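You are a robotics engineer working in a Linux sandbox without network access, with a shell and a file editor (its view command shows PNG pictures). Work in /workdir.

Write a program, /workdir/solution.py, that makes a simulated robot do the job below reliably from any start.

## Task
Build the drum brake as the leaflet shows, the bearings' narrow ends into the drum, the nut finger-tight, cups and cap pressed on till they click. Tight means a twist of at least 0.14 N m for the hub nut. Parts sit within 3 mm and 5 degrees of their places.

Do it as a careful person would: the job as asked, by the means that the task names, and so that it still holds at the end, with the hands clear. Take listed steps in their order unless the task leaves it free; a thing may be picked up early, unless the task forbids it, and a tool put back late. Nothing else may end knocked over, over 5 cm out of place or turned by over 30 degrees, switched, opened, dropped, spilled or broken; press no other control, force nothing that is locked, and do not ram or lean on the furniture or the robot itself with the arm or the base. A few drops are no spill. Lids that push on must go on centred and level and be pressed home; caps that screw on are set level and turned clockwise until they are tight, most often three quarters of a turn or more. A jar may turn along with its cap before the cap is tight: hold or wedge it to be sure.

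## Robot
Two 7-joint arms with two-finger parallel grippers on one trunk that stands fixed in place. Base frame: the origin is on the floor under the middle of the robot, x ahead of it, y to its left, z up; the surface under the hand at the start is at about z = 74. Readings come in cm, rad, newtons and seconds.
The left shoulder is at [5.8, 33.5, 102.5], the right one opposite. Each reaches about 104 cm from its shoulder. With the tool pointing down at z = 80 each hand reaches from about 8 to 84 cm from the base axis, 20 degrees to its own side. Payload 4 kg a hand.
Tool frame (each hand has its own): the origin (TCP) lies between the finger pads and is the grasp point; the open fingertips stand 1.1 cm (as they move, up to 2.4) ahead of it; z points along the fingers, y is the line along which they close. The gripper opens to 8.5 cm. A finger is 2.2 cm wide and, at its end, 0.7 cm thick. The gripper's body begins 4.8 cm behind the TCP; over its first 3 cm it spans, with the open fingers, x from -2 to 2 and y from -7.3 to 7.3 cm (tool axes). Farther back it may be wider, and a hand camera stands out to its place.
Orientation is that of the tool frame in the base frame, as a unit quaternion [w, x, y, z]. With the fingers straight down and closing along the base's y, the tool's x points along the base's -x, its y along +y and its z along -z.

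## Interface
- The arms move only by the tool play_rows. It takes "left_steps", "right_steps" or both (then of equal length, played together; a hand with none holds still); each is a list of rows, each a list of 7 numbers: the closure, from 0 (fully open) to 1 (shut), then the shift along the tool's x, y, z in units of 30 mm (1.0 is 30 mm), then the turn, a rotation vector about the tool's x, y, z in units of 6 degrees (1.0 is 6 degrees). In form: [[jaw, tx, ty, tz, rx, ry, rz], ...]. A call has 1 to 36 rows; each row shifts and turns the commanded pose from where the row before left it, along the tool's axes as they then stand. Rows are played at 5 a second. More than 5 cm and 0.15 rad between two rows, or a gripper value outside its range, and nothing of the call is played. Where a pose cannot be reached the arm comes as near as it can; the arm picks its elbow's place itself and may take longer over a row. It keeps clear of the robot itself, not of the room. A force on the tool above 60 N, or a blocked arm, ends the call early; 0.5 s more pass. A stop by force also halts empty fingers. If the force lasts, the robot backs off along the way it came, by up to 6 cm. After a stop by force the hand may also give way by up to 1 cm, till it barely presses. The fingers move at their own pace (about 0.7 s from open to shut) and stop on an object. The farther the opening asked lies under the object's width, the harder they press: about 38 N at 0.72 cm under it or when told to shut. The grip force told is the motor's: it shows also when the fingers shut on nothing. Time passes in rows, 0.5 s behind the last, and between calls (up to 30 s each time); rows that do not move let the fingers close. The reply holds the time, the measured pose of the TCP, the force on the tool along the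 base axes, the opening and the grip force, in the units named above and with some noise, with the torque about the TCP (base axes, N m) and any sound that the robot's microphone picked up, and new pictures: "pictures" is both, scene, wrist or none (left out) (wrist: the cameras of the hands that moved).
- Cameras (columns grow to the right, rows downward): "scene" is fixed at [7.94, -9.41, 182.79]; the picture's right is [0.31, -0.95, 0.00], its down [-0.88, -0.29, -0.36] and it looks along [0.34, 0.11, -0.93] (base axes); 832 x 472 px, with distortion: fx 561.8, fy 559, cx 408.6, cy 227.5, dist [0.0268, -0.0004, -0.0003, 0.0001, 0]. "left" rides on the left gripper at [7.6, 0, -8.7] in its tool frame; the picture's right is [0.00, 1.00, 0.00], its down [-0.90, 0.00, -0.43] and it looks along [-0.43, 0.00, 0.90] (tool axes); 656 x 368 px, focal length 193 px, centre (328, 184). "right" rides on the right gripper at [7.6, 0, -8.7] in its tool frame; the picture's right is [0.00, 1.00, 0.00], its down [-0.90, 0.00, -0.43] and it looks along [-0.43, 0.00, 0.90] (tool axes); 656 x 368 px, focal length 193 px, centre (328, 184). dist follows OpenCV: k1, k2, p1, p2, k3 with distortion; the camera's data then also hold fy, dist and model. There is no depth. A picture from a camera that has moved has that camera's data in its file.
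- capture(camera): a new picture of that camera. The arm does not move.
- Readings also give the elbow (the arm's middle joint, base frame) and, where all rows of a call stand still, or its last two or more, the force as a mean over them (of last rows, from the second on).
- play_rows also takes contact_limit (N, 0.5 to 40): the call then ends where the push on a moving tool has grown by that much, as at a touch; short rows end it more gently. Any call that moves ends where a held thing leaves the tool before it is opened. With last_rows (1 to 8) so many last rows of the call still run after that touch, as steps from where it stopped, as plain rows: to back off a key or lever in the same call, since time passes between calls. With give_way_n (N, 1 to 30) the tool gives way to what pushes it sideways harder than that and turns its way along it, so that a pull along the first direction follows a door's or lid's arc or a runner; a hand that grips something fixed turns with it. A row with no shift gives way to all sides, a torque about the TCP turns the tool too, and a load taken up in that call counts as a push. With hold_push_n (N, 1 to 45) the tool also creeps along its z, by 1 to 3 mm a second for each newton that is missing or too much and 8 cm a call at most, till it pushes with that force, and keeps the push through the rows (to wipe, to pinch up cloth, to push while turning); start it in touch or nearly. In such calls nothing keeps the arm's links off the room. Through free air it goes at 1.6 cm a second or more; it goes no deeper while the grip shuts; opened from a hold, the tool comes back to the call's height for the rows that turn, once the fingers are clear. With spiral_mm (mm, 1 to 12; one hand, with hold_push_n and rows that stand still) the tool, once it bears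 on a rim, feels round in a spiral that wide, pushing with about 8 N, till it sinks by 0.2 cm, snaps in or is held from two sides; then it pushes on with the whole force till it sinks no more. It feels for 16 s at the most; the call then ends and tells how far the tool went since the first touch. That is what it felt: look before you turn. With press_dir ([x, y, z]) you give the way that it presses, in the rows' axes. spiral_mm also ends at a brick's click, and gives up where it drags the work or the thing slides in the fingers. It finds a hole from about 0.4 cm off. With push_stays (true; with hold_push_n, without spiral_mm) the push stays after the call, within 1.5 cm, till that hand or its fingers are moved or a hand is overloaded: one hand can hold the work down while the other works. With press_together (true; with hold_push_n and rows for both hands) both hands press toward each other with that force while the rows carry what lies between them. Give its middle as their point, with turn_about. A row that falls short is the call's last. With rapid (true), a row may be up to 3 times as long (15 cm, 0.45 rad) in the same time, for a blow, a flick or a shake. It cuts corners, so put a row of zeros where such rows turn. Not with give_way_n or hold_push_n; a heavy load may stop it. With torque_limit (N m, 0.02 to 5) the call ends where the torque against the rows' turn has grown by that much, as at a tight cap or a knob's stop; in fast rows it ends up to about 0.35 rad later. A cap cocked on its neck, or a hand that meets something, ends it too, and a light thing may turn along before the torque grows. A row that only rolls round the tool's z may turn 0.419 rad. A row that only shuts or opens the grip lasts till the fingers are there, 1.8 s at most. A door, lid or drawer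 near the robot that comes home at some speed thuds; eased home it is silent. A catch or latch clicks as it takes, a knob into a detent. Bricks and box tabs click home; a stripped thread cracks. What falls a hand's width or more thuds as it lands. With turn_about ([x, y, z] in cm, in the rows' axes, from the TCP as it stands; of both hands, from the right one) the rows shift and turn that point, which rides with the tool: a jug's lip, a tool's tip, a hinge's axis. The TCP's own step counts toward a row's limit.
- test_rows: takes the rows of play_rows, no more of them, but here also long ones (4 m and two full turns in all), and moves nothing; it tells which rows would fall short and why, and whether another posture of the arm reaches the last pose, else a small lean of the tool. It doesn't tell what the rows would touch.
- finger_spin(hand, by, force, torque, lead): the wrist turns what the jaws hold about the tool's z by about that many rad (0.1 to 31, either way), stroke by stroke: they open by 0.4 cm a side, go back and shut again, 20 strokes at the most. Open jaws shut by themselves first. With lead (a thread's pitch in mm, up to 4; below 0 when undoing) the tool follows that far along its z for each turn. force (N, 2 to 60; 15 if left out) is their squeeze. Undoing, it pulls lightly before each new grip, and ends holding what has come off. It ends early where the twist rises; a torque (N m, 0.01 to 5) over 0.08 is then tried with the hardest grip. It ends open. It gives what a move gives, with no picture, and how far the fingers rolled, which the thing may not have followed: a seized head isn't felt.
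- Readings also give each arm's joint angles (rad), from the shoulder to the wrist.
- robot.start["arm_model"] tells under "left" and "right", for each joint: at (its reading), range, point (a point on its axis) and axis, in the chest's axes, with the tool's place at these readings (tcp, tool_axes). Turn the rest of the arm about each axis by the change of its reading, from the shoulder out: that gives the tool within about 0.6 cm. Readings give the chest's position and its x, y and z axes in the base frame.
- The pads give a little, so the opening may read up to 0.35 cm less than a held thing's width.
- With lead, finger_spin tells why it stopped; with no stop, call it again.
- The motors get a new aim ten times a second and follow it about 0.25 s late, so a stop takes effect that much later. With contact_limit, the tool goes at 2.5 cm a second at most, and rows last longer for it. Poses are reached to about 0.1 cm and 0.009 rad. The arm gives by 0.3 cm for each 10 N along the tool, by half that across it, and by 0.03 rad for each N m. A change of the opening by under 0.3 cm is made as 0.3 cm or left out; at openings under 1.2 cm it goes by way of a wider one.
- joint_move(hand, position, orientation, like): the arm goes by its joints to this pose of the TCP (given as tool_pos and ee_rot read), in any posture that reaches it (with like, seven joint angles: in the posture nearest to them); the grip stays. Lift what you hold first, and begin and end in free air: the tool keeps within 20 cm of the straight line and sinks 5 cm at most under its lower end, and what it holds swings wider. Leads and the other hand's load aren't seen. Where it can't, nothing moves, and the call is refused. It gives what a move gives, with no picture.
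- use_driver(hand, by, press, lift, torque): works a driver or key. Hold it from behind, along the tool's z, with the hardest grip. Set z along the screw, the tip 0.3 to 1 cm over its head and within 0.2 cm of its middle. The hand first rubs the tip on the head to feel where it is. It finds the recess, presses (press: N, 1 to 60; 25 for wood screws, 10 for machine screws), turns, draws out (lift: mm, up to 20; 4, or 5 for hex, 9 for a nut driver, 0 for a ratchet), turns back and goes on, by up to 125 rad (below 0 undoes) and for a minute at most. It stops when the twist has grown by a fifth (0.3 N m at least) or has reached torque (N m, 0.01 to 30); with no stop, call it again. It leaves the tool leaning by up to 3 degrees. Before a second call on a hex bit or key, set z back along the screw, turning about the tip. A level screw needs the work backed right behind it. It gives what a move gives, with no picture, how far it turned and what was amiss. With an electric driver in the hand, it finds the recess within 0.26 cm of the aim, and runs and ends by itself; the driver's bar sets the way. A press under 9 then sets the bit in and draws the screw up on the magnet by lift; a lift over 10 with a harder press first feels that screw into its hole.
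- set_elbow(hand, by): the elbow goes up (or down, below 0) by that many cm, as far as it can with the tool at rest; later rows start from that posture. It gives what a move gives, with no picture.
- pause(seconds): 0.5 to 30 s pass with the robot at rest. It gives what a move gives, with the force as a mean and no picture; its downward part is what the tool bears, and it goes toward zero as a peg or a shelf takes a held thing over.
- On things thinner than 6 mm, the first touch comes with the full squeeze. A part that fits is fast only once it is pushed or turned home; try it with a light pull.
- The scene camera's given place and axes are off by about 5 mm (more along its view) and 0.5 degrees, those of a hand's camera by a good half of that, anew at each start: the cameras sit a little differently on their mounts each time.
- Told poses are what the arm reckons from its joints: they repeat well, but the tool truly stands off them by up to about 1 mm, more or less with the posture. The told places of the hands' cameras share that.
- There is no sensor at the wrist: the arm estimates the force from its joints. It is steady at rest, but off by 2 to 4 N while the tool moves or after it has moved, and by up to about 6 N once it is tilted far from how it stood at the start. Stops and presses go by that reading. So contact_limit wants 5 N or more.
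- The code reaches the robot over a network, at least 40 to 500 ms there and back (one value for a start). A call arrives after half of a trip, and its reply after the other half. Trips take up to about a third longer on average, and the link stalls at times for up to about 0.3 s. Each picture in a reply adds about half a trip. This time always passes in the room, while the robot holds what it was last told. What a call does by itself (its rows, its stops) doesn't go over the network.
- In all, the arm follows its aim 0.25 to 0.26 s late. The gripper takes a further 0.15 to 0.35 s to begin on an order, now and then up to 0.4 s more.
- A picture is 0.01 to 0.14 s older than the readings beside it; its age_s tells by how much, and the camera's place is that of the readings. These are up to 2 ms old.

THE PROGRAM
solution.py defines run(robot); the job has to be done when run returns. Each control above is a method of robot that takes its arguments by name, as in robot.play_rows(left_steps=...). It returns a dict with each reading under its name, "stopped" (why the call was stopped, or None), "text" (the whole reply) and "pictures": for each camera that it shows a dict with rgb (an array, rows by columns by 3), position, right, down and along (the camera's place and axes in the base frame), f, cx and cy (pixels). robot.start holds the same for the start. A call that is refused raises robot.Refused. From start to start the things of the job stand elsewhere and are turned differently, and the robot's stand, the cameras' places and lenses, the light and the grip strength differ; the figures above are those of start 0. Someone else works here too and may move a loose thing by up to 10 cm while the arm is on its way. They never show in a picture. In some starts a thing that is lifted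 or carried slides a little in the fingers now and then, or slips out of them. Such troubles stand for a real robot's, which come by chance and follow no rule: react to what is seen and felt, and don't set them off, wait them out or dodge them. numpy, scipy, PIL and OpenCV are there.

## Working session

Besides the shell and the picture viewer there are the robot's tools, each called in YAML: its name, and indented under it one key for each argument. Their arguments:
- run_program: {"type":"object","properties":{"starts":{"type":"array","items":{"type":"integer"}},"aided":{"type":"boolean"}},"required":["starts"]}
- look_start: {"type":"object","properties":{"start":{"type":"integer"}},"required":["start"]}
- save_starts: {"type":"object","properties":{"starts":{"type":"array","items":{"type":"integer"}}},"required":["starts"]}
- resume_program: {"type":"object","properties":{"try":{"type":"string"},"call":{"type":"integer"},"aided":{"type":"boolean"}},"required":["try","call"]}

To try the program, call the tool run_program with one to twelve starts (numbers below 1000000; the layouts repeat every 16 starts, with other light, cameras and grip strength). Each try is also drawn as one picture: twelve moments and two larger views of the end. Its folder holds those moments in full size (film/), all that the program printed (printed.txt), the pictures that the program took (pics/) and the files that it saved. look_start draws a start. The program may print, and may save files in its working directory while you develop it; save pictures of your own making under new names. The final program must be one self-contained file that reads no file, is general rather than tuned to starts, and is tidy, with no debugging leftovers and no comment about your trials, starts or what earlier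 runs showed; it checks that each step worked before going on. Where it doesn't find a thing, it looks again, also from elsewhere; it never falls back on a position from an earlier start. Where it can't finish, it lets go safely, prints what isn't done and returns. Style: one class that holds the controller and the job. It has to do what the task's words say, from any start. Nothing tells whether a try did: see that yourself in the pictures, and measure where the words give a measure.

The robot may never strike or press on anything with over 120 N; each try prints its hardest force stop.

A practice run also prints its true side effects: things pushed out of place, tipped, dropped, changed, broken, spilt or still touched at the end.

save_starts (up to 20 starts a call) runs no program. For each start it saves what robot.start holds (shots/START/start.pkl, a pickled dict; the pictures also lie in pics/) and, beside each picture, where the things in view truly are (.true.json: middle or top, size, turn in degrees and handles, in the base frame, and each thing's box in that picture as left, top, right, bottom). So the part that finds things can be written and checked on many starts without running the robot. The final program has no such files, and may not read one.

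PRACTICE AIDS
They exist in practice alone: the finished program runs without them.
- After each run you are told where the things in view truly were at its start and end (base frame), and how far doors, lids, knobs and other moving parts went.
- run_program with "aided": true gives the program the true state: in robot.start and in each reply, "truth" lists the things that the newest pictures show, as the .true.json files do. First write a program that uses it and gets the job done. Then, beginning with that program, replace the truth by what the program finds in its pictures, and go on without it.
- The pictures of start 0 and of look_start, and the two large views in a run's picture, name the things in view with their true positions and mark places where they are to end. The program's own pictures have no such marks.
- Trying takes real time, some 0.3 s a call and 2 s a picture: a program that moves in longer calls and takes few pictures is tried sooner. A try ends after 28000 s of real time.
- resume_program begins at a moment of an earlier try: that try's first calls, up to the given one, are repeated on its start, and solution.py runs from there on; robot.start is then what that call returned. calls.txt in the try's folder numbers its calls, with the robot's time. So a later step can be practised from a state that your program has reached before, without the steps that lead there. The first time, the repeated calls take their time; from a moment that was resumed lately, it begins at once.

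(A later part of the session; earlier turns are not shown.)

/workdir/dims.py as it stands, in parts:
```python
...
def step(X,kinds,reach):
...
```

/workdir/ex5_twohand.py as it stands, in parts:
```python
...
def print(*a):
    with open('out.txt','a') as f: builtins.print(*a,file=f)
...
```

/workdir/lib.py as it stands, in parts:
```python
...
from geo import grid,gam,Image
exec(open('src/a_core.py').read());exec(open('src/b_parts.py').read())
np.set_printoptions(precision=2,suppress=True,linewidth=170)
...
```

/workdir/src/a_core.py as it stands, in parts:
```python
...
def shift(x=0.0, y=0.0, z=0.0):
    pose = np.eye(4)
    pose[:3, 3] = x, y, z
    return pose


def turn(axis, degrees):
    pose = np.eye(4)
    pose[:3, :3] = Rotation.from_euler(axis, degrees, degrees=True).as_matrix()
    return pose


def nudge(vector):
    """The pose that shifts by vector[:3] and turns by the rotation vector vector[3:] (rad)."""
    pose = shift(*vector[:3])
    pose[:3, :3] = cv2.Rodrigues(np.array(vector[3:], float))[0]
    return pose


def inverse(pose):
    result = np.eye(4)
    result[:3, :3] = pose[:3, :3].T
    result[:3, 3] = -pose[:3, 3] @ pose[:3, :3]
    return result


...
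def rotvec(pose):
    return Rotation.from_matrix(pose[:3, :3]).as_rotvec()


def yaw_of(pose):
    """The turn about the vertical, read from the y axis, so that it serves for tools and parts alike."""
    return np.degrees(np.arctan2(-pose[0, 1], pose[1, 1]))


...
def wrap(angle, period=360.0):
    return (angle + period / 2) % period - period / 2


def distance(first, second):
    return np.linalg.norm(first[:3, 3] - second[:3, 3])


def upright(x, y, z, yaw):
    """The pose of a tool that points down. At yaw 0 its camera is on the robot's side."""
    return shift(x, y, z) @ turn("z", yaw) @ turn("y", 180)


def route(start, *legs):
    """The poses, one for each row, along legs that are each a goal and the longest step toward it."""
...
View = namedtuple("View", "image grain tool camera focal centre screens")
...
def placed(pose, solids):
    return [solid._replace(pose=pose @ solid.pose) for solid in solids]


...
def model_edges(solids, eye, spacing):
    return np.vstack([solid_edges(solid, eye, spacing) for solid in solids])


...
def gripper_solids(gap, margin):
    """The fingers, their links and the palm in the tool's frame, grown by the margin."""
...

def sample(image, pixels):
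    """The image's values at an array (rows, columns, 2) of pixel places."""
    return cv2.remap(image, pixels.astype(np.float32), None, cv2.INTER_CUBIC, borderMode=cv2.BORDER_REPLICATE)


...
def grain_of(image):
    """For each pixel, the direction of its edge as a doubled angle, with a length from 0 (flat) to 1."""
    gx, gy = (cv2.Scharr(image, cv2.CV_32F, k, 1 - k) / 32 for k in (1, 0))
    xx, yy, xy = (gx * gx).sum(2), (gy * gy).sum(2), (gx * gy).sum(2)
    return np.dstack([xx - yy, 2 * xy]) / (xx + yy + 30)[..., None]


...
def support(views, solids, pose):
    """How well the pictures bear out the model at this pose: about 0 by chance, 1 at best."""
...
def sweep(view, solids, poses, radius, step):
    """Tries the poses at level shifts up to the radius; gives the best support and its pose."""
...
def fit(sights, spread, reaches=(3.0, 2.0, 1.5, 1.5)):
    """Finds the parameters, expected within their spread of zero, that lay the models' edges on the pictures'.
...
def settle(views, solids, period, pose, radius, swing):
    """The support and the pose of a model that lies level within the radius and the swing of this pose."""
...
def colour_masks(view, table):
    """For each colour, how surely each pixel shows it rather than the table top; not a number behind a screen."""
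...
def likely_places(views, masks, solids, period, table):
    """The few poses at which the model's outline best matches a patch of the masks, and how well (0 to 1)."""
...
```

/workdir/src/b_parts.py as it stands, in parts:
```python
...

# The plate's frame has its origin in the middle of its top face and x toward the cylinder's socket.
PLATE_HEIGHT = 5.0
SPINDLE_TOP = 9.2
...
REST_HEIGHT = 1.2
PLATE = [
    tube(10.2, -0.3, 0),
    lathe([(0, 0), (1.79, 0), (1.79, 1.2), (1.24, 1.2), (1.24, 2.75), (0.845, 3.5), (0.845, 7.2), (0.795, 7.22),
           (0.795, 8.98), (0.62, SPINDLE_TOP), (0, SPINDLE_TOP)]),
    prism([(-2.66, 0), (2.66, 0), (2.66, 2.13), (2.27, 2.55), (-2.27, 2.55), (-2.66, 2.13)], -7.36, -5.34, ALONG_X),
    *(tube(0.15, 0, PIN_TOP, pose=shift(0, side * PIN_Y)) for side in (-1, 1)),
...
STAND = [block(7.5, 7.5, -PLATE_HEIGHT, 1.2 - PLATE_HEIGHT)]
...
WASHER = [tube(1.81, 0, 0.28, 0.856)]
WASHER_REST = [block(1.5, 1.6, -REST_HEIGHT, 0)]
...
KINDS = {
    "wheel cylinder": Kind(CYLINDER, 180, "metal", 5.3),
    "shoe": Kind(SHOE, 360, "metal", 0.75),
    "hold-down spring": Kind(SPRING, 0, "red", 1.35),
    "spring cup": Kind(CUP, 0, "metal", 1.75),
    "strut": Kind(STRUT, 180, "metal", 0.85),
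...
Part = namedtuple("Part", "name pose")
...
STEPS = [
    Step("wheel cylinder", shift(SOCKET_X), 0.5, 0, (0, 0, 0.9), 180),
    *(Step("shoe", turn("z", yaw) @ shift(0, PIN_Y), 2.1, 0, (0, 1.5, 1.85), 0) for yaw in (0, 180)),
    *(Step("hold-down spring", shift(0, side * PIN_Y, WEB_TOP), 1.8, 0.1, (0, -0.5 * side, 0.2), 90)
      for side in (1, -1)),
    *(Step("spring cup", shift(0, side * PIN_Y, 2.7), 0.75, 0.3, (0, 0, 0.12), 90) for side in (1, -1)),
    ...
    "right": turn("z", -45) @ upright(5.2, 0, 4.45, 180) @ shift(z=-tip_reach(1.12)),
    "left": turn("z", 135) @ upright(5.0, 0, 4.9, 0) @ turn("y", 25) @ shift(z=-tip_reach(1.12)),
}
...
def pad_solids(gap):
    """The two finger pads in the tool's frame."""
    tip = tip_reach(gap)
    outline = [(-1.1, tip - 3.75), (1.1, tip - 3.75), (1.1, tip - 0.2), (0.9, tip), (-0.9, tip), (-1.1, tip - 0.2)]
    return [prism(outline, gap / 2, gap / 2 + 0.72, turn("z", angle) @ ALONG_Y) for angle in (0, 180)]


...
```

```bash
cd /workdir && cat ex3.py && cat ex5_twohand.py && cat t1.py && cat show.sh
```

```text
import pickle
np.set_printoptions(precision=3,suppress=True,linewidth=170)
SIDE={'left':1,'right':-1}
TN={'wheel cylinder':'wheel cylinder','shoe':'lined shoe','hold-down spring':'hold-down spring','spring cup':'spring cup','strut':'adjuster strut','return spring':'return spring','large bearing':'large bearing','drum':'hub drum','small bearing':'small bearing','washer':'thrust washer','nut':'hub nut','cap':'grease cap'}
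def six(T): return np.r_[T[:3,3],np.degrees(rotvec(T))]
STD=('time_s','left_','right_','chest','left joints','right joints')
class B:
    def __init__(s,robot):
        s.robot=robot;s.state=dict(robot.start);s.aim={h:s.pose(h) for h in SIDE};s.n={h:1 for h in SIDE};s.gap={h:8.5 for h in SIDE};s.mount={};s.log=[];s.built=[];s.held=None
        for h in SIDE:
            c=robot.start['pictures'][h];T=shift(*c['position']);T[:3,:3]=Rotation.from_matrix(np.array([c['right'],c['down'],c['along']]).T).as_matrix()
            s.mount[h]=inverse(s.pose(h))@T
        s.truth=robot.start['truth'];s.truth0=s.truth
    def pose(s,h):
        q=s.state[h+'_ee_rot'];T=shift(*s.state[h+'_tool_pos']);T[:3,:3]=Rotation.from_quat([*q[1:],q[0]]).as_matrix();return T
    def take(s,h,r,reset=False):
        s.state.update(r)
        ex=[l for l in r['text'].split('\n') if not l.startswith(STD)]
        if r['stopped'] or ex: print('   >>',r['stopped'],ex,[k for k in r if not k.startswith(STD) and k not in('stopped','text','truth','pictures')])
        if r['stopped'] or reset: s.aim[h]=s.pose(h);s.n[h]=1
        return r
    def move(s,h,*ways,step=4.5,free=True,still=0,**k):
        rows=[];a=s.aim[h];j=float(np.clip(1-s.gap[h]/8.5,0,1))
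        for w in ways:
            st=step
            if isinstance(w,tuple): w,st=w
            d=w[:3,3]-a[:3,3];rv=rotvec(inverse(a)@w);n=int(max(1,np.ceil(np.linalg.norm(d)/st),np.ceil(np.linalg.norm(rv)/.145)))
            for i in range(n): rows.append([j,*map(float,(a@nudge([0,0,0,*rv*i/n]))[:3,:3].T@d/n/3),*map(float,np.degrees(rv)/n/6)])
            a=w
        rows+=[[j,0,0,0,0,0,0]]*still;s.aim[h]=a
        for i in range(0,len(rows),36):
            r=s.take(h,s.robot.play_rows(**{h+'_steps':rows[i:i+36]},**k),'hold_push_n' in k)
            if r['stopped']: return r
        if free:
            e=inverse(s.aim[h])@s.pose(h);v=np.r_[e[:3,3],rotvec(e)]
            if np.linalg.norm(v[:3])>.25 or np.linalg.norm(v[3:])>.02: print('   off aim',six(e));s.n[h]=0
            if ways: s.aim[h]=s.aim[h]@nudge(v/(s.n[h]+1));s.n[h]=min(s.n[h]+1,3)
        return r
    def grip(s,h,g):
        s.gap[h]=g;s.move(h,still=1,free=False);s.move(h,still=1,free=False);return s.state[h+'_finger_gap']
    def look(s,h,label,screens=()):
        r=s.move(h,still=1,free=False,pictures='wrist');c=r['pictures'][h];T=s.pose(h);s.truth=r['truth']
        im=cv2.GaussianBlur(c['rgb'].astype(np.float32),(0,0),.5)
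        s.log.append(dict(label=label,hand=h,tool=T,mount=s.mount[h],gap=s.state[h+'_finger_gap'],truth=r['truth'],pos=c['position']));pickle.dump(s.log,open('log.pkl','wb'))
        return View(im,grain_of(im),T,T@s.mount[h],c['f'],np.array([c['cx']-.5,c['cy']-.5]),placed(T,gripper_solids(s.state[h+'_finger_gap'],.08))+list(screens))
    def st(s,h,t):
        print('  ',t,'F',s.state[h+'_wrist_force'],'M',s.state[h+'_moment'],'gap',s.state[h+'_finger_gap'],s.state[h+'_grip_force'],'part-seat',six(inverse(s.seat)@s.pose(h)@s.held) if s.held is not None else '','t',s.state['time_s'])
    def tru(s,name,near,T=None):
        L=[t for t in (T or s.truth) if t['name']==TN[name]]
        if not L: return None,None
        t=min(L,key=lambda t:np.linalg.norm(np.array(t['centre'][:2])-near[:2]))
        P=shift(*t['centre'][:2],t['foot_top_z'][0])@turn('z',t['yaw']+(-90 if name=='shoe' else 90 if name!='nut' else 90))
        if name=='shoe': P=P@shift(0,1.21)
        return P,t
    def travel(s,h,goal,top):
        a=s.aim[h];y0=wrap(yaw_of(a)-100*SIDE[h]);y1=wrap(yaw_of(goal)-100*SIDE[h]);z=max(top,a[2,3],goal[2,3])
        W=[upright(*(a[:2,3]*(1-u)+goal[:2,3]*u),z,y0*(1-u)+y1*u+100*SIDE[h]) for u in(0,.5,1)]
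        s.move(h,*W,goal)
    def calibrate(s,h,plate):
        V=[]
        for yaw,z in((0,13),(60,18),(120,13),(180,13),(90,13)):
            s.travel(h,plate@upright(0,0,z,yaw*SIDE[h]),0);V.append(s.look(h,'cal'))
        m=s.mount[h];pads=pad_solids(8.51)
        sc,P=max((sweep(V[0]._replace(screens=[]),pads,[shift(z=z)@V[0].tool for z in np.arange(-.9,1,.15)],1.0,.06),),key=lambda t:t[0])
        m=inverse(P)@V[0].camera
        V=[v._replace(camera=v.tool@m) for v in V]
        sc2,plate=sweep(V[0],PLATE,[plate@turn('z',a) for a in range(-20,21,2)],1,.1)
        sights=[]
        for i,v in enumerate(V):
            sights.append((v,PLATE,lambda x,v=v,i=i:v.camera@inverse(v.camera@nudge(x[:6]))@shift(*x[10+3*i:13+3*i])@plate@nudge([*x[6:9],0,0,x[9]])))
            sights.append((v._replace(screens=[]),pads,lambda x,v=v:v.camera@inverse(v.camera@nudge(x[:6]))@v.tool))
        x=fit(sights,[.3]*3+[.01]*3+[.5,.5,.5,.05]+[.03]*3*len(V),(4,3,2,1.5,1.5))
        s.mount[h]=m@nudge(x[:6]);plate=plate@nudge([*x[6:9],0,0,x[9]])
        print('cal',h,sc,sc2,six(s.mount[h]),six(plate),x[10:]);return plate
    def pick(s,h,name,near,yaw=None):
        k=KINDS[name];print('PICK',name,h);P,_=s.tru(name,np.array(near),s.truth0)
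        s.gap[h]=min(8.5,k.width+1.6)
        for it in range(3):
            if yaw is not None: P=P@turn('z',-wrap(yaw_of(P)-yaw)+(wrap(yaw_of(P)-yaw,k.period) if k.period else 0))
            G=P@grasp_of(k)
            s.travel(h,shift(z=4)@G,94);v=s.look(h,'pre '+name);P2,_=s.tru(name,P[:3,3])
            if np.linalg.norm(P2[:3,3]-P[:3,3])<.3: break
            P=P2
        Q=refine([v],k.solids,P,(.2,.2,0.03,0,0,2 if k.period else 0));print('   seen-truth',six(inverse(P)@Q),'sup',support(v,k.solids,Q))
        G=Q@grasp_of(k);s.move(h,shift(z=3)@G,shift(z=1)@G,(G,.3),contact_limit=10)
        v2=s.look(h,'down '+name);Q2=refine([v2],k.solids,Q,(.2,.2,0.03,0,0,2 if k.period else 0));print('   down-seen',six(inverse(Q)@Q2),'sup',support(v2,k.solids,Q2))
        g=s.grip(h,max(0,k.width-1));s.seat=Q;s.held=inverse(s.pose(h))@Q2;s.st(h,'gripped')
        s.move(h,(shift(z=1.5)@s.aim[h],.5));v3=s.look(h,'lifted '+name)
        Q3=refine([v3],k.solids,v3.tool@s.held,(.2,.2,0.03,1,1,2 if k.period else 0));print('   lifted change',six(inverse(v3.tool@s.held)@Q3),'sup',support(v3,k.solids,Q3),s.tru(name,Q3[:3,3])[1]);s.held=inverse(v3.tool)@Q3;s.st(h,'lifted')
    def hover(s,h,name,seat,entry,err=(0,0)):
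        k=KINDS[name];pl=s.plate[h];s.seat=pl@seat
        goal=lambda z:shift(z=z)@s.seat@inverse(s.held)
        up=entry-seat[2,3]+.6
        s.travel(h,goal(up),goal(SPINDLE_TOP+1.5-seat[2,3])[2,3]);s.move(h,goal(up))
        v=s.look(h,'hover '+name)
        Q=refine([v._replace(screens=v.screens+placed(pl,PLATE+s.built))],k.solids,v.tool@s.held,(.2,.2,0.03,1,1,2 if k.period else 0));print('   hover change',six(inverse(v.tool@s.held)@Q),'sup',support(v,k.solids,Q),s.tru(name,Q[:3,3])[1]);s.held=inverse(v.tool)@Q
        v=v._replace(screens=v.screens+placed(Q,k.solids)+placed(pl,s.built))
        if name!='drum':
            p2=refine([v],PLATE,pl,(.06,.06,.04,0,0,.1));print('   plate change',six(inverse(pl)@p2),'sup',support(v,PLATE,p2));s.seat=p2@seat
        s.goal=lambda z:shift(*err,z)@s.seat@inverse(s.held)
        s.move(h,s.goal(up-.2));s.st(h,'aligned');return up-.6
    def place(s,h,name,seat,entry,stop=-.25,err=(0,0),spiral=True):
        k=KINDS[name];e=s.hover(h,name,seat,entry,err)
        r=s.move(h,(s.goal(e-.4),.1),(s.goal(min(e-.45,stop+.6)),.3),(s.goal(stop),.1),contact_limit=7,free=False);s.st(h,'lowered')
        z=(inverse(s.seat)@s.pose(h)@s.held)[2,3]
        if z>max(stop,0)+.25 and spiral:
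            s.look(h,'stuck '+name);print('   truth',s.tru(name,s.seat[:3,3])[1])
            s.move(h,still=5,free=False,hold_push_n=8,spiral_mm=3);s.st(h,'spiral')
        s.look(h,'in '+name);print('   truth',s.tru(name,s.seat[:3,3])[1])
    def release(s,h,name,seat):
        k=KINDS[name];s.grip(h,k.width+.7);s.held=None;s.st(h,'open')
        s.move(h,(shift(z=1)@s.aim[h],.5),shift(z=3)@s.aim[h]);s.check(h,name,seat)
    def check(s,h,name,seat):
        k=KINDS[name];pl=s.plate[h]
        v=s.look(h,'after '+name,placed(pl,PLATE+s.built));Q=refine([v],k.solids,pl@seat,(.1,.1,.3,2,2,3 if k.period else 0))
        print('   RESULT',six(inverse(pl@seat)@Q),'sup',support(v,k.solids,Q),'seat',(pl@seat)[:3,3],s.tru(name,Q[:3,3])[1])
    def add(s,name,seat): s.built+=placed(seat,KINDS[name].solids)
    def park(s,h): s.gap[h]=8.5;s.travel(h,upright(36,38*SIDE[h],102,45*SIDE[h]),96)
    def do(s,h,name,near,seat,entry,yaw=None,**k):
        s.pick(h,name,near,yaw);s.place(h,name,seat,entry,**k);s.release(h,name,seat);s.add(name,seat);s.move(h,shift(z=93-s.aim[h][2,3])@s.aim[h])
import builtins
def print(*a):
    with open('out.txt','a') as f: builtins.print(*a,file=f)
STD=STD+('stops so far',)
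def between(a,b,step):
    d=b[:3,3]-a[:3,3];rv=rotvec(inverse(a)@b);n=int(max(1,np.ceil(np.linalg.norm(d)/step),np.ceil(np.linalg.norm(rv)/.1)))
    return [shift(*d*i/n)@a@nudge([0,0,0,*rv*i/n]) for i in range(1,n+1)]
def run(robot):
    s=B(robot);R='right';L='left';s.park('left')
    P,t=s.tru('drum',np.zeros(3),s.truth0)
    def find():
        s.look(R,'d');P,t=s.tru('drum',np.zeros(3));return P@turn('z',-yaw_of(P)+wrap(yaw_of(P)+20,90)-20)
    def rep(n):
        s.look(R,'d');t=s.tru('drum',np.zeros(3))[1];print('  ',n,'slid',t['centre']-(s.pose(R)@inverse(g)@shift(z=3.33))[:3,3],t['tilt'],s.state['right_wrist_force'],s.state['right_finger_gap'],s.state['time_s'])
    s.gap[R]=2.6
    s.travel(R,upright(*P[:2,3],88,-180),0);P=find()
    gs={R:turn('z',-45)@shift(5.2,0,4.45)@turn('z',180)@DOWN@shift(z=-tip_reach(1.2)),L:turn('z',135)@shift(5.0,0,5.0)@DOWN@turn('y',30)@shift(z=-tip_reach(1.2))}
    G=shift(z=.9)@P@gs[R];s.travel(R,shift(z=3)@G,0);P=find();G=shift(z=.9)@P@gs[R];s.move(R,shift(z=3)@G,(G,.5),contact_limit=10);print('STUD',s.grip(R,0),s.state['right_grip_force']);o=[]
    for i in range(1,11):
        r=s.move(R,(shift(z=-.2*i)@G,.1),still=2,free=False);o.append((float(round(s.pose(R)[2,3]-G[2,3],2)),s.state['right_wrist_force'][2]))
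        if r['stopped'] or o[-1][0]<-.6: break
    print('  push',o);s.move(R,s.pose(R),free=False);s.grip(R,2.6);s.move(R,shift(z=3)@G)
    s.gap[L]=2.6;P=find();G=P@gs[L];s.travel(L,upright(*G[:2,3]+(-12,22),98,yaw_of(G)),0);s.move(L,shift(-4,6,15)@G,shift(z=12)@G,shift(z=3)@G)
    for h in(R,L): s.move(h,shift(z=3)@P@gs[h],(P@gs[h],.5),contact_limit=10);s.look(h,'d')
    for h in(R,L): print('GRIP',s.grip(h,0))
    def both(a,*ways):
        Q=[a]
        for w,st in ways: Q+=between(Q[-1],w,st)
        rows={h+'_steps':[[1.0,*map(float,d[:3,3]/3),*map(float,np.degrees(rotvec(d))/6)] for d in(inverse(p@gs[h])@q@gs[h] for p,q in zip(Q,Q[1:]))] for h in gs}
        r=robot.play_rows(**rows,pictures='wrist');s.take(R,r);s.truth=r['truth'];t=s.tru('drum',np.zeros(3))[1]
        for h in gs: s.aim[h]=Q[-1]@gs[h] if not r['stopped'] else s.pose(h)
        print('  both',Q[-1][:3,3],'drum err',t['centre']-(Q[-1]@shift(z=3.33))[:3,3],t['tilt'],*[f"| {s.pose(h)[:3,3]-s.aim[h][:3,3]} {r[h+'_wrist_force']} {r[h+'_finger_gap']}" for h in gs],r['time_s']);return Q[-1],r['stopped']
    a,st=P,None;T=shift(54,3,79)
    away=shift(*(P[:2,3]-T[:2,3])*.04)@P
    for w in((shift(z=1.5)@away,.4),(shift(z=4)@away,.5),(shift(z=16)@away,1.5),(shift(z=11)@T,1.5),(shift(z=4)@T,.7),(shift(z=11)@T,1),(shift(z=16)@away,1.5),(shift(z=2)@away,1.5),(shift(z=.1)@away,.3)):
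        if not st: a,st=both(a,w)
    for h in(R,L): s.grip(h,2.6)
    for h in(R,L): s.move(h,shift(z=14)@s.aim[h])
    s.move(L,upright(*G[:2,3]+(-12,22),98,yaw_of(G)));s.park(L)
    if st: return
    s.gap[R]=6.8;s.travel(R,upright(*P[:2,3],88,-180),0)
    for lean,az,z,fw in((14,0,4.68,0),(14,22,4.68,.3),(25,0,4.87,0),(25,12,4.87,.5),(33,0,5.0,.7)):
        P=find();P=P@turn('z',-yaw_of(P)+wrap(yaw_of(P),90))
        g=shift(z=z)@turn('z',az)@shift(fw)@turn('z',180)@DOWN@turn('y',lean)@shift(z=-tip_reach(5.6))
        G=P@g
        s.move(R,shift(z=4)@G);s.move(R,(G,.5),contact_limit=10);print('DRUM',lean,az,z,fw,s.grip(R,0),s.state['right_grip_force'],s.state['right_wrist_force'])
        r=s.move(R,(shift(z=3)@G,.5),free=False);rep('lift')
        if s.state['right_finger_gap']>5: s.move(R,(shift(z=.2)@G,.4),free=False)
        s.grip(R,6.8);s.move(R,shift(z=4)@G)
from lib import *
import sys
for n in map(int,sys.argv[1:]):
    T=json.load(open(f'shots/{n}/pics/000_left.true.json'))['things'];t0=time.time();V=[]
    for h in('left','right'):
        v=start_view(n,h);s,P=sweep(v,PLATE,[shift(54,3,79)],1.5,.1);P=refine([v],PLATE,P,(.3,.3,.5,0,0,1));V.append(v._replace(camera=shift(54,3,79)@inverse(P)@v.camera))
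    M=[strangeness(v,74) for v in V];print('start',n)
    for name,k in KINDS.items():
        S=k.solids if name!='washer' else placed(shift(z=1.2),k.solids);o=[]
        for P in likely_places(V,M,S,k.period,74,6):
            s,Q=max((settle([v],S,k.period,P,1.0,45 if name in('drum','nut') else 10) for v in V),key=lambda a:a[0])
            t=min(T,key=lambda t:np.linalg.norm(tpose(t)[:2,3]-Q[:2,3])+(t['name']=='washer rest'));d=np.linalg.norm(tpose(t)[:2,3]-Q[:2,3])
            o.append(f"{'*' if t['name']==TN[name] and d<1 else t['name'][:7] if d<3 else '-'} {s:.2f}")
        print('  ',name.ljust(17),' | '.join(o))
    print(time.time()-t0)
#!/bin/bash
# compact print of a run's output
sed -E "s/'name': '[a-z -]*', //; s/'size': \[[^]]*\], //; s/'centre': //; s/, 'foot_top_z'//; s/([0-9]\.[0-9]{2})[0-9]+/\1/g; s/ +/ /g; s/\[ /[/g; s/ \]/]/g; s/'//g; s/, /,/g" runs/$1*/printed.txt
```

View /workdir/start0/pics/000_scene.png

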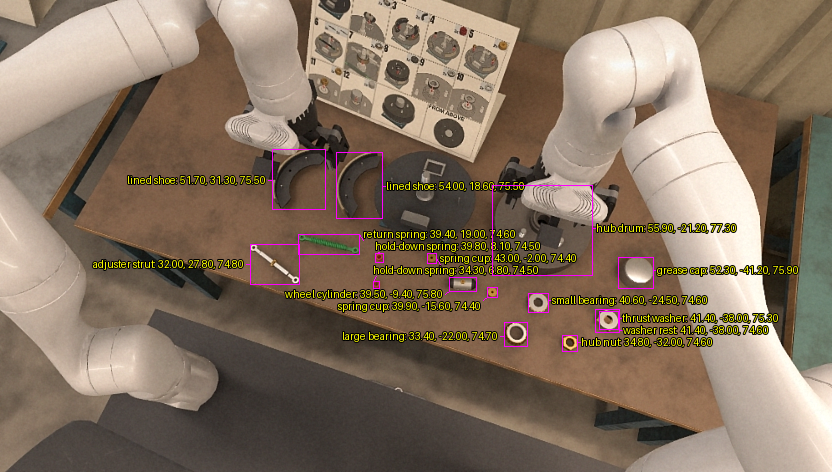

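```bash
cd /workdir && cat ex3b.py && python3 -c "
import json
for t in json.load(open('shots/0/pics/000_scene.true.json'))['things']: print(t)
import pickle
s=pickle.load(open('shots/0/start.pkl','rb'));print(s.keys());print(s['text'])
"; ls runs; ls shots/0 shots/0/pics
```

```text
def run(robot):
    s=B(robot);s.plate={};L,R='left','right'
    s.park(R);s.plate[L]=s.calibrate(L,shift(54,3,79));s.park(L);s.plate[R]=s.calibrate(R,s.plate[L])
    s.do(R,'wheel cylinder',(0,0),shift(SOCKET_X)@turn('z',180),.5,yaw=-160);s.park(R)
    s.do(L,'shoe',(54,18),shift(0,PIN_Y),3.0)
    s.do(L,'shoe',(52,31),shift(0,-PIN_Y)@turn('z',180),3.0)
    s.do(L,'hold-down spring',(40,8),shift(0,-PIN_Y,WEB_TOP)@turn('z',90),PIN_TOP,yaw=0)
    s.do(L,'hold-down spring',(34,7),shift(0,PIN_Y,WEB_TOP)@turn('z',90),PIN_TOP,yaw=60)
    for near,sd in(((43,-2),-1),((40,-15),1)):
        seat=shift(0,sd*PIN_Y,WEB_TOP+1.05)@turn('z',90)
        s.pick(L,'spring cup',near,10);s.place(L,'spring cup',seat,PIN_TOP)
        for f in(15,30):
            s.move(L,still=8,free=False,hold_push_n=f);s.st(L,f'push {f}')
        s.move(L,shift(z=.8)@s.aim[L],free=False);s.st(L,'eased')
        s.release(L,'spring cup',seat);s.add('spring cup',seat)
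    s.do(L,'strut',(0,0),shift(PEG_X,0,WEB_TOP-.1),PEG_TOP,yaw=0)
    s.do(L,'return spring',(0,0),shift(-PEG_X,0,WEB_TOP-.1),PEG_TOP,yaw=0,stop=.45);s.park(L)
    s.do(R,'large bearing',(0,0),shift(z=1.2),SPINDLE_TOP,yaw=-20)
    s.do(R,'drum',(0,0),shift(z=DRUM_SEAT),SPINDLE_TOP,yaw=0)
    s.do(R,'small bearing',(0,0),shift(z=5.7),SPINDLE_TOP,yaw=0,spiral=False)
    s.do(R,'washer',(0,0),shift(z=6.9),SPINDLE_TOP,yaw=-27,spiral=False)
    seat=shift(z=7.2);s.pick(R,'nut',(0,0),0);s.place(R,'nut',seat,SPINDLE_TOP,spiral=False)
    for i in range(4):
        r=s.take(R,robot.finger_spin(hand=R,by=31,force=15,torque=.3,lead=1.5),True);s.st(R,'spun');s.look(R,'spun');print(s.tru('nut',np.zeros(3))[1])
        if r['stopped'] or 'twist' in r['text']: break
    s.release(R,'nut',seat)
    seat=shift(z=6.15);s.pick(R,'cap',(0,0),-90);s.place(R,'cap',seat@turn('z',-90),SPINDLE_TOP,spiral=False)
    for f in(15,30,45):
        s.move(R,still=8,free=False,hold_push_n=f);s.st(R,f'push {f}')
    s.release(R,'cap',seat);s.park(R)
{'name': 'wheel cylinder', 'centre': [39.5, -9.4, 75.8], 'size': [5.3, 2.3, 3.6], 'yaw': -76.0, 'tilt': 0, 'foot_top_z': [74.0, 77.6], 'box': [449, 277, 476, 291]}
{'name': 'lined shoe', 'centre': [54.0, 18.6, 75.5], 'size': [6.1, 15.6, 3.0], 'yaw': 86.0, 'tilt': 0, 'foot_top_z': [74.0, 77.0], 'box': [336, 152, 382, 218]}
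{'name': 'hold-down spring', 'centre': [39.8, 8.1, 74.5], 'size': [1.4, 1.3, 1.1], 'yaw': -81.0, 'tilt': 0, 'foot_top_z': [74.0, 75.1], 'box': [375, 253, 383, 262]}
{'name': 'lined shoe', 'centre': [51.7, 31.3, 75.5], 'size': [6.1, 15.6, 3.0], 'yaw': 73.0, 'tilt': 0, 'foot_top_z': [74.0, 77.0], 'box': [272, 149, 325, 209]}
{'name': 'hold-down spring', 'centre': [34.3, 6.8, 74.5], 'size': [1.4, 1.3, 1.1], 'yaw': -65.0, 'tilt': 0, 'foot_top_z': [74.0, 75.1], 'box': [373, 281, 379, 288]}
{'name': 'adjuster strut', 'centre': [32.0, 27.8, 74.8], 'size': [12.8, 1.6, 1.6], 'yaw': -109.0, 'tilt': 0, 'foot_top_z': [74.0, 75.6], 'box': [250, 244, 299, 284]}
{'name': 'return spring', 'centre': [39.4, 19.0, 74.6], 'size': [12.8, 1.4, 1.2], 'yaw': -86.0, 'tilt': 0, 'foot_top_z': [74.0, 75.2], 'box': [298, 234, 359, 254]}
{'name': 'large bearing', 'centre': [33.4, -22.0, 74.7], 'size': [4.6, 4.6, 1.5], 'yaw': -86.0, 'tilt': 0, 'foot_top_z': [74.0, 75.5], 'box': [504, 322, 527, 346]}
{'name': 'hub drum', 'centre': [55.9, -21.2, 77.3], 'size': [19.3, 19.3, 6.7], 'yaw': -87.0, 'tilt': 0, 'foot_top_z': [74.0, 80.7], 'box': [492, 185, 592, 275]}
{'name': 'small bearing', 'centre': [40.6, -24.5, 74.6], 'size': [4.0, 4.0, 1.3], 'yaw': -88.0, 'tilt': 0, 'foot_top_z': [74.0, 75.3], 'box': [528, 293, 548, 312]}
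{'name': 'thrust washer', 'centre': [41.4, -38.0, 75.3], 'size': [3.6, 3.4, 0.3], 'yaw': -117.0, 'tilt': 0, 'foot_top_z': [75.2, 75.5], 'box': [599, 311, 618, 329]}
{'name': 'spring cup', 'centre': [43.0, -2.0, 74.4], 'size': [1.8, 1.8, 0.8], 'yaw': -60.0, 'tilt': 0, 'foot_top_z': [74.0, 74.8], 'box': [427, 253, 436, 263]}
{'name': 'spring cup', 'centre': [39.9, -15.6, 74.4], 'size': [1.8, 1.8, 0.8], 'yaw': -88.0, 'tilt': 0, 'foot_top_z': [74.0, 74.8], 'box': [487, 287, 497, 297]}
{'name': 'hub nut', 'centre': [34.8, -32.0, 74.6], 'size': [2.4, 2.8, 1.3], 'yaw': -75.0, 'tilt': 0, 'foot_top_z': [74.0, 75.3], 'box': [562, 335, 577, 351]}
{'name': 'grease cap', 'centre': [52.3, -41.2, 75.9], 'size': [5.5, 5.5, 3.8], 'yaw': -101.0, 'tilt': 0, 'foot_top_z': [74.0, 77.8], 'box': [618, 257, 653, 288]}
{'name': 'washer rest', 'centre': [41.4, -38.0, 74.6], 'size': [3.2, 3.0, 1.2], 'yaw': -117.0, 'tilt': 0, 'foot_top_z': [74.0, 75.2], 'box': [595, 309, 619, 332]}
dict_keys(['stopped', 'text', 'time_s', 'left_tool_pos', 'left_ee_rot', 'left_wrist_force', 'left_moment', 'left_finger_gap', 'left_grip_force', 'left_joint angles', 'left_elbow', 'right_tool_pos', 'right_ee_rot', 'right_wrist_force', 'right_moment', 'right_finger_gap', 'right_grip_force', 'right_joint angles', 'right_elbow', 'chest position', 'chest axes', 'pictures', 'arm_model'])
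time_s: 0.0
left_tool_pos: [41.96, 19.07, 108.2]
left_ee_rot: [0.002, 0.0, 1.0, 0.0]
left_wrist_force: [0.0, 0.0, 0.0]
left_moment: [0.0, 0.0, 0.0]
left_finger_gap: 8.51
left_grip_force: 0.1
left_joint angles: [-0.422, 0.346, -1.105, 1.52, 0.312, 1.464, 2.45]
left_elbow: [18.2, 39.41, 142.29]
right_tool_pos: [42.52, -17.33, 111.64]
right_ee_rot: [-0.001, -0.001, 1.0, 0.0]
right_wrist_force: [0.0, 0.0, 0.0]
right_moment: [0.0, 0.0, 0.0]
right_finger_gap: 8.51
right_grip_force: 0.1
right_joint angles: [-0.168, 0.281, -0.782, 1.388, 0.195, 1.553, 2.545]
right_elbow: [16.98, -35.62, 143.01]
chest position: [-0.0, -0.01, 102.49]
chest axes: [[1.0, 0.0, 0.0], [0.0, 1.0, 0.0], [0.0, 0.0, 1.0]]
002_start0
003_start0
004_start0
005_start0
005_start1
005_start2
005_start3
006_start0
006_start3
007_start0
007_start1
007_start3
007_start4
007_start5
008_start3
009_start1
010_start1
010_start3
010_start4
011_start4
012_start0
012_start1
012_start3
012_start4
shots/0:
pics
start.pkl

shots/0/pics:
000_left.json
000_left.png
000_left.true.json
000_right.json
000_right.png
000_right.true.json
000_scene.json
000_scene.png
000_scene.true.json
```

```bash
cd /workdir && df -h . | tail -1 && ls runs/012_start0 runs/012_start0/pics | head -30 && head -12 runs/012_start0/calls.txt
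python3 - <<'E'
import re
p='src/b_parts.py';s=open(p).read()
s=s.replace('upright(5.0, 0, 4.9, 0) @ turn("y", 25)','upright(5.0, 0, 5.0, 0) @ turn("y", 30)')
open(p,'w').write(s)
E
cat > src/c_robot.py <<'E'


def surface_points(solids):
    return model_edges(solids, np.array([0, 0, 200.0]), 0.3)[:, :3]


def lying(name):
    """The model of a part as it lies on the table, and its height there."""
    if name == "washer":
        return WASHER + WASHER_REST, 180, REST_HEIGHT
    return KINDS[name].solids, KINDS[name].period, 0.0


def find_parts(views, names, table):
    """The parts of these names that the views show on the table."""
    masks = [colour_masks(view, table) for view in views]
    candidates = []
    for name in dict.fromkeys(names):
        solids, period, height = lying(name)
        colour = [mask[KINDS[name].colour] for mask in masks]
        for match, pose in likely_places(views, colour, KINDS[name].solids, KINDS[name].period, table + height):
            score, pose = settle(views, solids, period, pose, 0.8, 10 if KINDS[name].period > 90 else 90)
            #D log("cand", name, match, score, six(pose)[[0, 1, 5]])
            if score > SEEN:
                candidates.append((match * score, Part(name, pose)))
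    parts = []
    for _, part in sorted(candidates, key=lambda candidate: -candidate[0]):
        wanted = names.count(part.name) > sum(other.name == part.name for other in parts)
        if wanted and all(distance(part.pose, other.pose) > 1.5 for other in parts):
            parts.append(part)
    return parts


# ---------------------------------------------------------------- the robot and its job

SIDES = {"left": 1, "right": -1}
OPEN = 8.5
FAST = 4.5
TOUCH = 7.0
SEEN = 0.3
ATTEMPTS = 3


def wrist_yaw(hand, tool):
    """The tool's yaw from the middle of the range that this hand's wrist allows."""
    return wrap(yaw_of(tool) - 115 * SIDES[hand])


class BrakeBuilder:
    """Drives the robot through the leaflet's steps. A step that does not work raises RuntimeError."""

    def __init__(self, robot):
        self.robot = robot
        self.readings = dict(robot.start)
        self.hand = "left"
        self.aim = {hand: self.tool(hand) for hand in SIDES}
        self.gap = dict.fromkeys(SIDES, OPEN)
        self.mount = {}
        for hand in SIDES:
            picture = robot.start["pictures"][hand]
            axes = Rotation.from_matrix(np.transpose([picture[key] for key in ("right", "down", "along")]))
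            self.mount[hand] = inverse(self.aim[hand]) @ nudge([*picture["position"], *axes.as_rotvec()])
        self.plates = {}
        self.loose = []
        self.built = []
        self.held = None
        self.taken = None
        self.clicked = False

    # ------------------------------------------------------------ moving

    @property
    def plate(self):
        """The plate's pose as the working hand reckons it."""
        return self.plates[self.hand]

    def tool(self, hand=None):
        hand = hand or self.hand
        w, x, y, z = self.readings[hand + "_ee_rot"]
        return nudge([*self.readings[hand + "_tool_pos"], *Rotation.from_quat([x, y, z, w]).as_rotvec()])

    def push(self):
        return self.readings[self.hand + "_wrist_force"][2]

    def note(self, reply, hands):
        """Takes in a reply and draws the hands' aims toward their readings: a little for noise, else all the way."""
        self.readings.update(reply)
        self.clicked |= "click" in reply["text"]
        for hand in hands:
            error = inverse(self.aim[hand]) @ self.tool(hand)
            error = np.array([*error[:3, 3], *rotvec(error)])
            noise = np.abs(error) < np.repeat([0.15, 0.015], 3)
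            self.aim[hand] = self.aim[hand] @ nudge(np.where(noise, 0.3 * error, error))
        if self.held is not None and "left the tool" in (reply["stopped"] or ""):
            self.held = None
            raise RuntimeError("it slipped out of the fingers")
        return reply["stopped"]

    def play(self, routes, **options):
        """Takes each hand along its route; gives the reason if the robot stopped on the way."""
        for first in range(0, max(map(len, routes.values())), 36):
            for hand, poses in routes.items():
                poses = [self.aim[hand]] + poses[first:first + 36]
                changes = [inverse(before) @ after for before, after in zip(poses, poses[1:])]
                options[hand + "_steps"] = np.array([
                    [1 - self.gap[hand] / OPEN, *change[:3, 3] / 3, *np.degrees(rotvec(change)) / 6]
                    for change in changes]).tolist()
            reply = self.robot.play_rows(**options)
            self.aim.update({hand: poses[first:first + 36][-1] for hand, poses in routes.items()})
            if self.note(reply, routes):
                return reply["stopped"]
        return None

    def stay(self, rows=1, **options):
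        return self.play({self.hand: [self.aim[self.hand]] * rows}, **options)

    def move(self, *legs):
        """Goes along the legs through free air."""
        stopped = self.play({self.hand: route(self.aim[self.hand], *legs)})
        if stopped or distance(self.tool(), legs[-1][0]) > 1.0:
            raise RuntimeError(stopped or "the arm fell short")

    def lower(self, *legs):
        """Goes along the legs till something is touched; tells whether it was."""
        return bool(self.play({self.hand: route(self.aim[self.hand], *legs)}, contact_limit=TOUCH))

    def raised(self, height):
        return shift(z=height) @ self.aim[self.hand]

    def grip(self, gap):
        self.gap[self.hand] = float(np.clip(gap, 0, OPEN))
        self.stay()
        self.stay()
        return self.readings[self.hand + "_finger_gap"]

    def travel(self, goal, height=None):
        """Goes up, across at the height (over the spindle, if none is given) and down to the goal."""
        start = self.aim[self.hand]
        height = max(height or self.plate[2, 3] + SPINDLE_TOP + 4.5, start[2, 3], goal[2, 3])
        swing = wrist_yaw(self.hand, goal) - wrist_yaw(self.hand, start)
        middle = upright(*(start[:2, 3] + goal[:2, 3]) / 2, height, yaw_of(start) + swing / 2)
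        ends = [shift(z=height - pose[2, 3]) @ pose for pose in (start, goal)]
        self.move((ends[0], FAST), (middle, FAST), (ends[1], FAST), (goal, FAST))

    def park(self):
        side = SIDES[self.hand]
        self.travel(upright(36, 38 * side, 102, 45 * side), 102)

    def use(self, hand):
        if hand != self.hand:
            self.park()
            self.hand = hand

    # ------------------------------------------------------------ seeing

    def view_of(self, hand):
        picture, tool = self.readings["pictures"][hand], self.tool(hand)
        image = cv2.GaussianBlur(np.asarray(picture["rgb"], np.float32), (0, 0), 0.5)
        fingers = placed(tool, gripper_solids(self.readings[hand + "_finger_gap"], 0.08))
        centre = np.array([picture["cx"], picture["cy"]]) - 0.5
        return View(image, grain_of(image), tool, tool @ self.mount[hand], picture["f"], centre, fingers)

    def look(self):
        self.stay(pictures="wrist")
        return self.view_of(self.hand)

    def fitted(self):
        """The models of the parts that are in their places."""
        return [solid for step in self.built for solid in placed(self.plate @ step.seat, KINDS[step.name].solids)]

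    def brake(self):
        return placed(self.plate, PLATE + STAND) + self.fitted()

    def find_plate(self):
        """Finds the plate from high up, over other parts of the table if need be."""
        for x, y in ((45, 10), (55, 25), (55, -10), (35, 0)):
            self.travel(upright(x, y, 102, 0), 102)
            view = self.look()
            plate = sweep(view, PLATE[:2], [shift(x, y, TABLE + PLATE_HEIGHT)], 22, 0.25)[1]
            score, plate = sweep(view, PLATE, [plate @ turn("z", yaw) for yaw in range(0, 360, 3)], 0.8, 0.16)
            #D log("plate", score, six(plate))
            if score > SEEN:
                return plate
        raise RuntimeError("the backing plate is not to be seen")

    def calibrate(self, plate):
        """Finds how the camera sits on the working hand, and the plate's pose, from views all round the spindle."""
        views = []
        for yaw, height in ((60, 18), (180, 13), (120, 13), (90, 13), (0, 13)):
            self.travel(upright(*plate[:2, 3], plate[2, 3] + height, yaw * SIDES[self.hand]), plate[2, 3] + 13)
            views.append(self.look())
        pads, last = pad_solids(self.readings[self.hand + "_finger_gap"]), views[-1]
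        trials = [shift(z=z) @ last.tool for z in np.arange(-0.9, 1, 0.15)]
        mount = inverse(sweep(last._replace(screens=[]), pads, trials, 1.0, 0.06)[1]) @ last.camera
        views = [view._replace(camera=view.tool @ mount) for view in views]
        plate = sweep(views[-1], PLATE, [plate @ turn("z", yaw) for yaw in range(-6, 7)], 1.5, 0.08)[1]

        def sights(view, index):
            def shown(v, pose):
                return view.camera @ inverse(view.camera @ nudge(v[:6])) @ pose
            return [(view._replace(screens=[]), pads, lambda v: shown(v, view.tool)),
                    (view, PLATE, lambda v: shown(v, shift(*v[index:index + 3]) @ plate @ nudge(v[6:12])))]

        spread = [0.3] * 3 + [0.01] * 3 + [0.5] * 3 + [1e-5, 1e-5, 0.05] + [0.03] * 3 * len(views)
        values = fit([sight for k, view in enumerate(views) for sight in sights(view, 12 + 3 * k)],
                     spread, (4, 3, 2, 1.5, 1.5))
        mount, plate = mount @ nudge(values[:6]), plate @ nudge(values[6:12])
        score = support([view._replace(camera=view.tool @ mount) for view in views], PLATE, plate)
        #D log("calibrated", self.hand, score, six(mount), six(plate))
        if score < SEEN:
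            raise RuntimeError("the views of the plate do not agree")
        self.mount[self.hand], self.plates[self.hand] = mount, plate

    def set_up(self):
        self.hand = "right"
        self.use("left")
        self.calibrate(self.find_plate())
        self.use("right")
        self.calibrate(self.plates["left"])

    def survey(self, yaw=0):
        """Finds the loose parts from both sides of the plate."""
        views = []
        for hand in sorted(SIDES, key=lambda hand: hand != self.hand):
            self.use(hand)
            self.gap[hand] = OPEN
            for x in (58, 38):
                self.travel(upright(x, 22 * SIDES[hand], 95, yaw * SIDES[hand]))
                views.append(screened(self.look(), self.brake()))
        names = [step.name for step in STEPS[len(self.built):]]
        self.loose = find_parts(views, names, self.plate[2, 3] - PLATE_HEIGHT)
        #D dev_survey(self, names)

    # ------------------------------------------------------------ the job

    def build(self):
        self.set_up()
        self.survey()
        self.survey(60)


def run(robot):
    BrakeBuilder(robot).build()
E
python3 - <<'E'
p='/workdir/src/a_core.py';s=open(p).read()
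s=s.replace('''def sample(image, pixels):''','''def screened(view, solids):
    return view._replace(screens=view.screens + solids)


def sample(image, pixels):''')
open(p,'w').write(s)
p='/workdir/src/b_parts.py';s=open(p).read()
s=s.replace('''# The plate's frame has''','''TABLE = 74.0

# The plate's frame has''')
open(p,'w').write(s)
E
cat > src/z_dev.py <<'E'

import pickle, sys, time, traceback
np.set_printoptions(precision=2, suppress=True, linewidth=250)
TN={'wheel cylinder':'wheel cylinder','shoe':'lined shoe','hold-down spring':'hold-down spring','spring cup':'spring cup','strut':'adjuster strut','return spring':'return spring','large bearing':'large bearing','drum':'hub drum','small bearing':'small bearing','washer':'thrust washer','nut':'hub nut','cap':'grease cap'}
DEV=dict(calls=0,pics=0,t=0,views=[],truth=None)
def six(T): return np.r_[T[:3,3],np.degrees(rotvec(T))]
def tpose(t):
    sh=t['name']=='lined shoe'
    return shift(*t['centre'][:2],t['foot_top_z'][0])@turn('z',t['yaw']+(-90 if sh else 90))@shift(0,1.21*sh)
def fmt(a):
    if isinstance(a,(float,np.floating)): return f'{a:.2f}'
    if isinstance(a,(np.ndarray,list,tuple)): return '['+' '.join(fmt(x) for x in a)+']'
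    return str(a)
def log(*a):
    with open('out.txt','a') as f: f.write(f"c{DEV['calls']} p{DEV['pics']} t{DEV['t']:.0f} "+' '.join(fmt(x) for x in a).replace('0.','.').replace('-.00','0').replace(' .00',' 0').replace('[.00','[0')+'\n') if False else f.write(f"c{DEV['calls']} p{DEV['pics']} t{DEV['t']:.0f} "+' '.join(fmt(x) for x in a)+'\n')
def tru(name,pose):
    L=[t for t in DEV['truth'] or [] if t['name']==TN[name]]
    if not L: return ''
    t=min(L,key=lambda t:np.linalg.norm(np.array(t['centre'])-pose[:3,3]))
    return f"TRUE {t['centre'][:2]} foot {t['foot_top_z'][0]} yaw {t['yaw']} tilt {t['tilt']}"
def feel(s): return f"F{fmt(s.readings[s.hand+'_wrist_force'])} gap {s.readings[s.hand+'_finger_gap']}"
STD=('time_s','left_','right_','chest','left joints','right joints','stops so far')
_note=BrakeBuilder.note
def note(s,r,hands):
    DEV['calls']+=1;DEV['t']=r['time_s']
    if r.get('pictures'): DEV['pics']+=1;DEV['truth']=r.get('truth')
    ex=[l for l in r['text'].split('\n') if not l.startswith(STD) and 'as much as was asked' not in l and not l.startswith(('picture','truth'))]
    if ex: log('  >>',ex)
    return _note(s,r,hands)
BrakeBuilder.note=note
_view=BrakeBuilder.view_of
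def view_of(s,h):
    v=_view(s,h)
    DEV['views'].append(dict(pic=DEV['pics'],call=DEV['calls'],hand=h,tool=v.tool,camera=v.camera,focal=v.focal,centre=v.centre,gap=s.readings[h+'_finger_gap'],truth=DEV['truth'],by=[f.name for f in traceback.extract_stack()[-5:-2]],
        plates=dict(s.plates),mount=dict(s.mount),built=len(s.built),held=s.held,loose=[tuple(p) for p in s.loose]))
    pickle.dump(DEV['views'],open('views.pkl','wb'));return v
BrakeBuilder.view_of=view_of
def dev_survey(s,names):
    log('SURVEY missing',[n for n in dict.fromkeys(names) if names.count(n)>sum(p.name==n for p in s.loose)],' | '.join(p.name+fmt(six(p.pose)[[0,1,5]]) for p in s.loose))
def run(robot):
    t0=time.process_time()
    try: BrakeBuilder(robot).build()
    except Exception: log(traceback.format_exc());print(traceback.format_exc()[-400:])
    log('END cpu',time.process_time()-t0)
E
cat > mk.sh <<'E'
#!/bin/bash
# mk.sh dev | final
cd /workdir
if [ "$1" = final ]; then cat src/[a-y]_*.py | grep -v '^ *#D ' > solution.py
else cat src/[a-z]_*.py $2 | sed -E 's/^( *)#D /\1/' > solution.py; fi
python3 -m py_compile solution.py && wc -l solution.py
E
chmod +x mk.sh; ./mk.sh dev
```

```text
/dev/vda        252G  1.8G   80G   3% /
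runs/012_start0:
calls.txt
film
film.png
log.pkl
out.txt
pics
printed.txt
solution.py

runs/012_start0/pics:
000_left.json
000_left.png
000_right.json
000_right.png
000_scene.json
000_scene.png
004_right.json
004_right.png
006_right.json
006_right.png
027_right.json
027_right.png
032_right.json
032_right.png
035_left.json
035_left.png
041_left.json
041_left.png
041_right.json
1 2.4 s play_rows
2 8.8 s play_rows
3 9.6 s play_rows
4 11.9 s play_rows
5 12.7 s play_rows
6 14.8 s play_rows
7 16.2 s play_rows
8 17.0 s play_rows
9 18.4 s play_rows
10 20.0 s play_rows
11 21.4 s play_rows
12 23.0 s play_rows
858 solution.py
```

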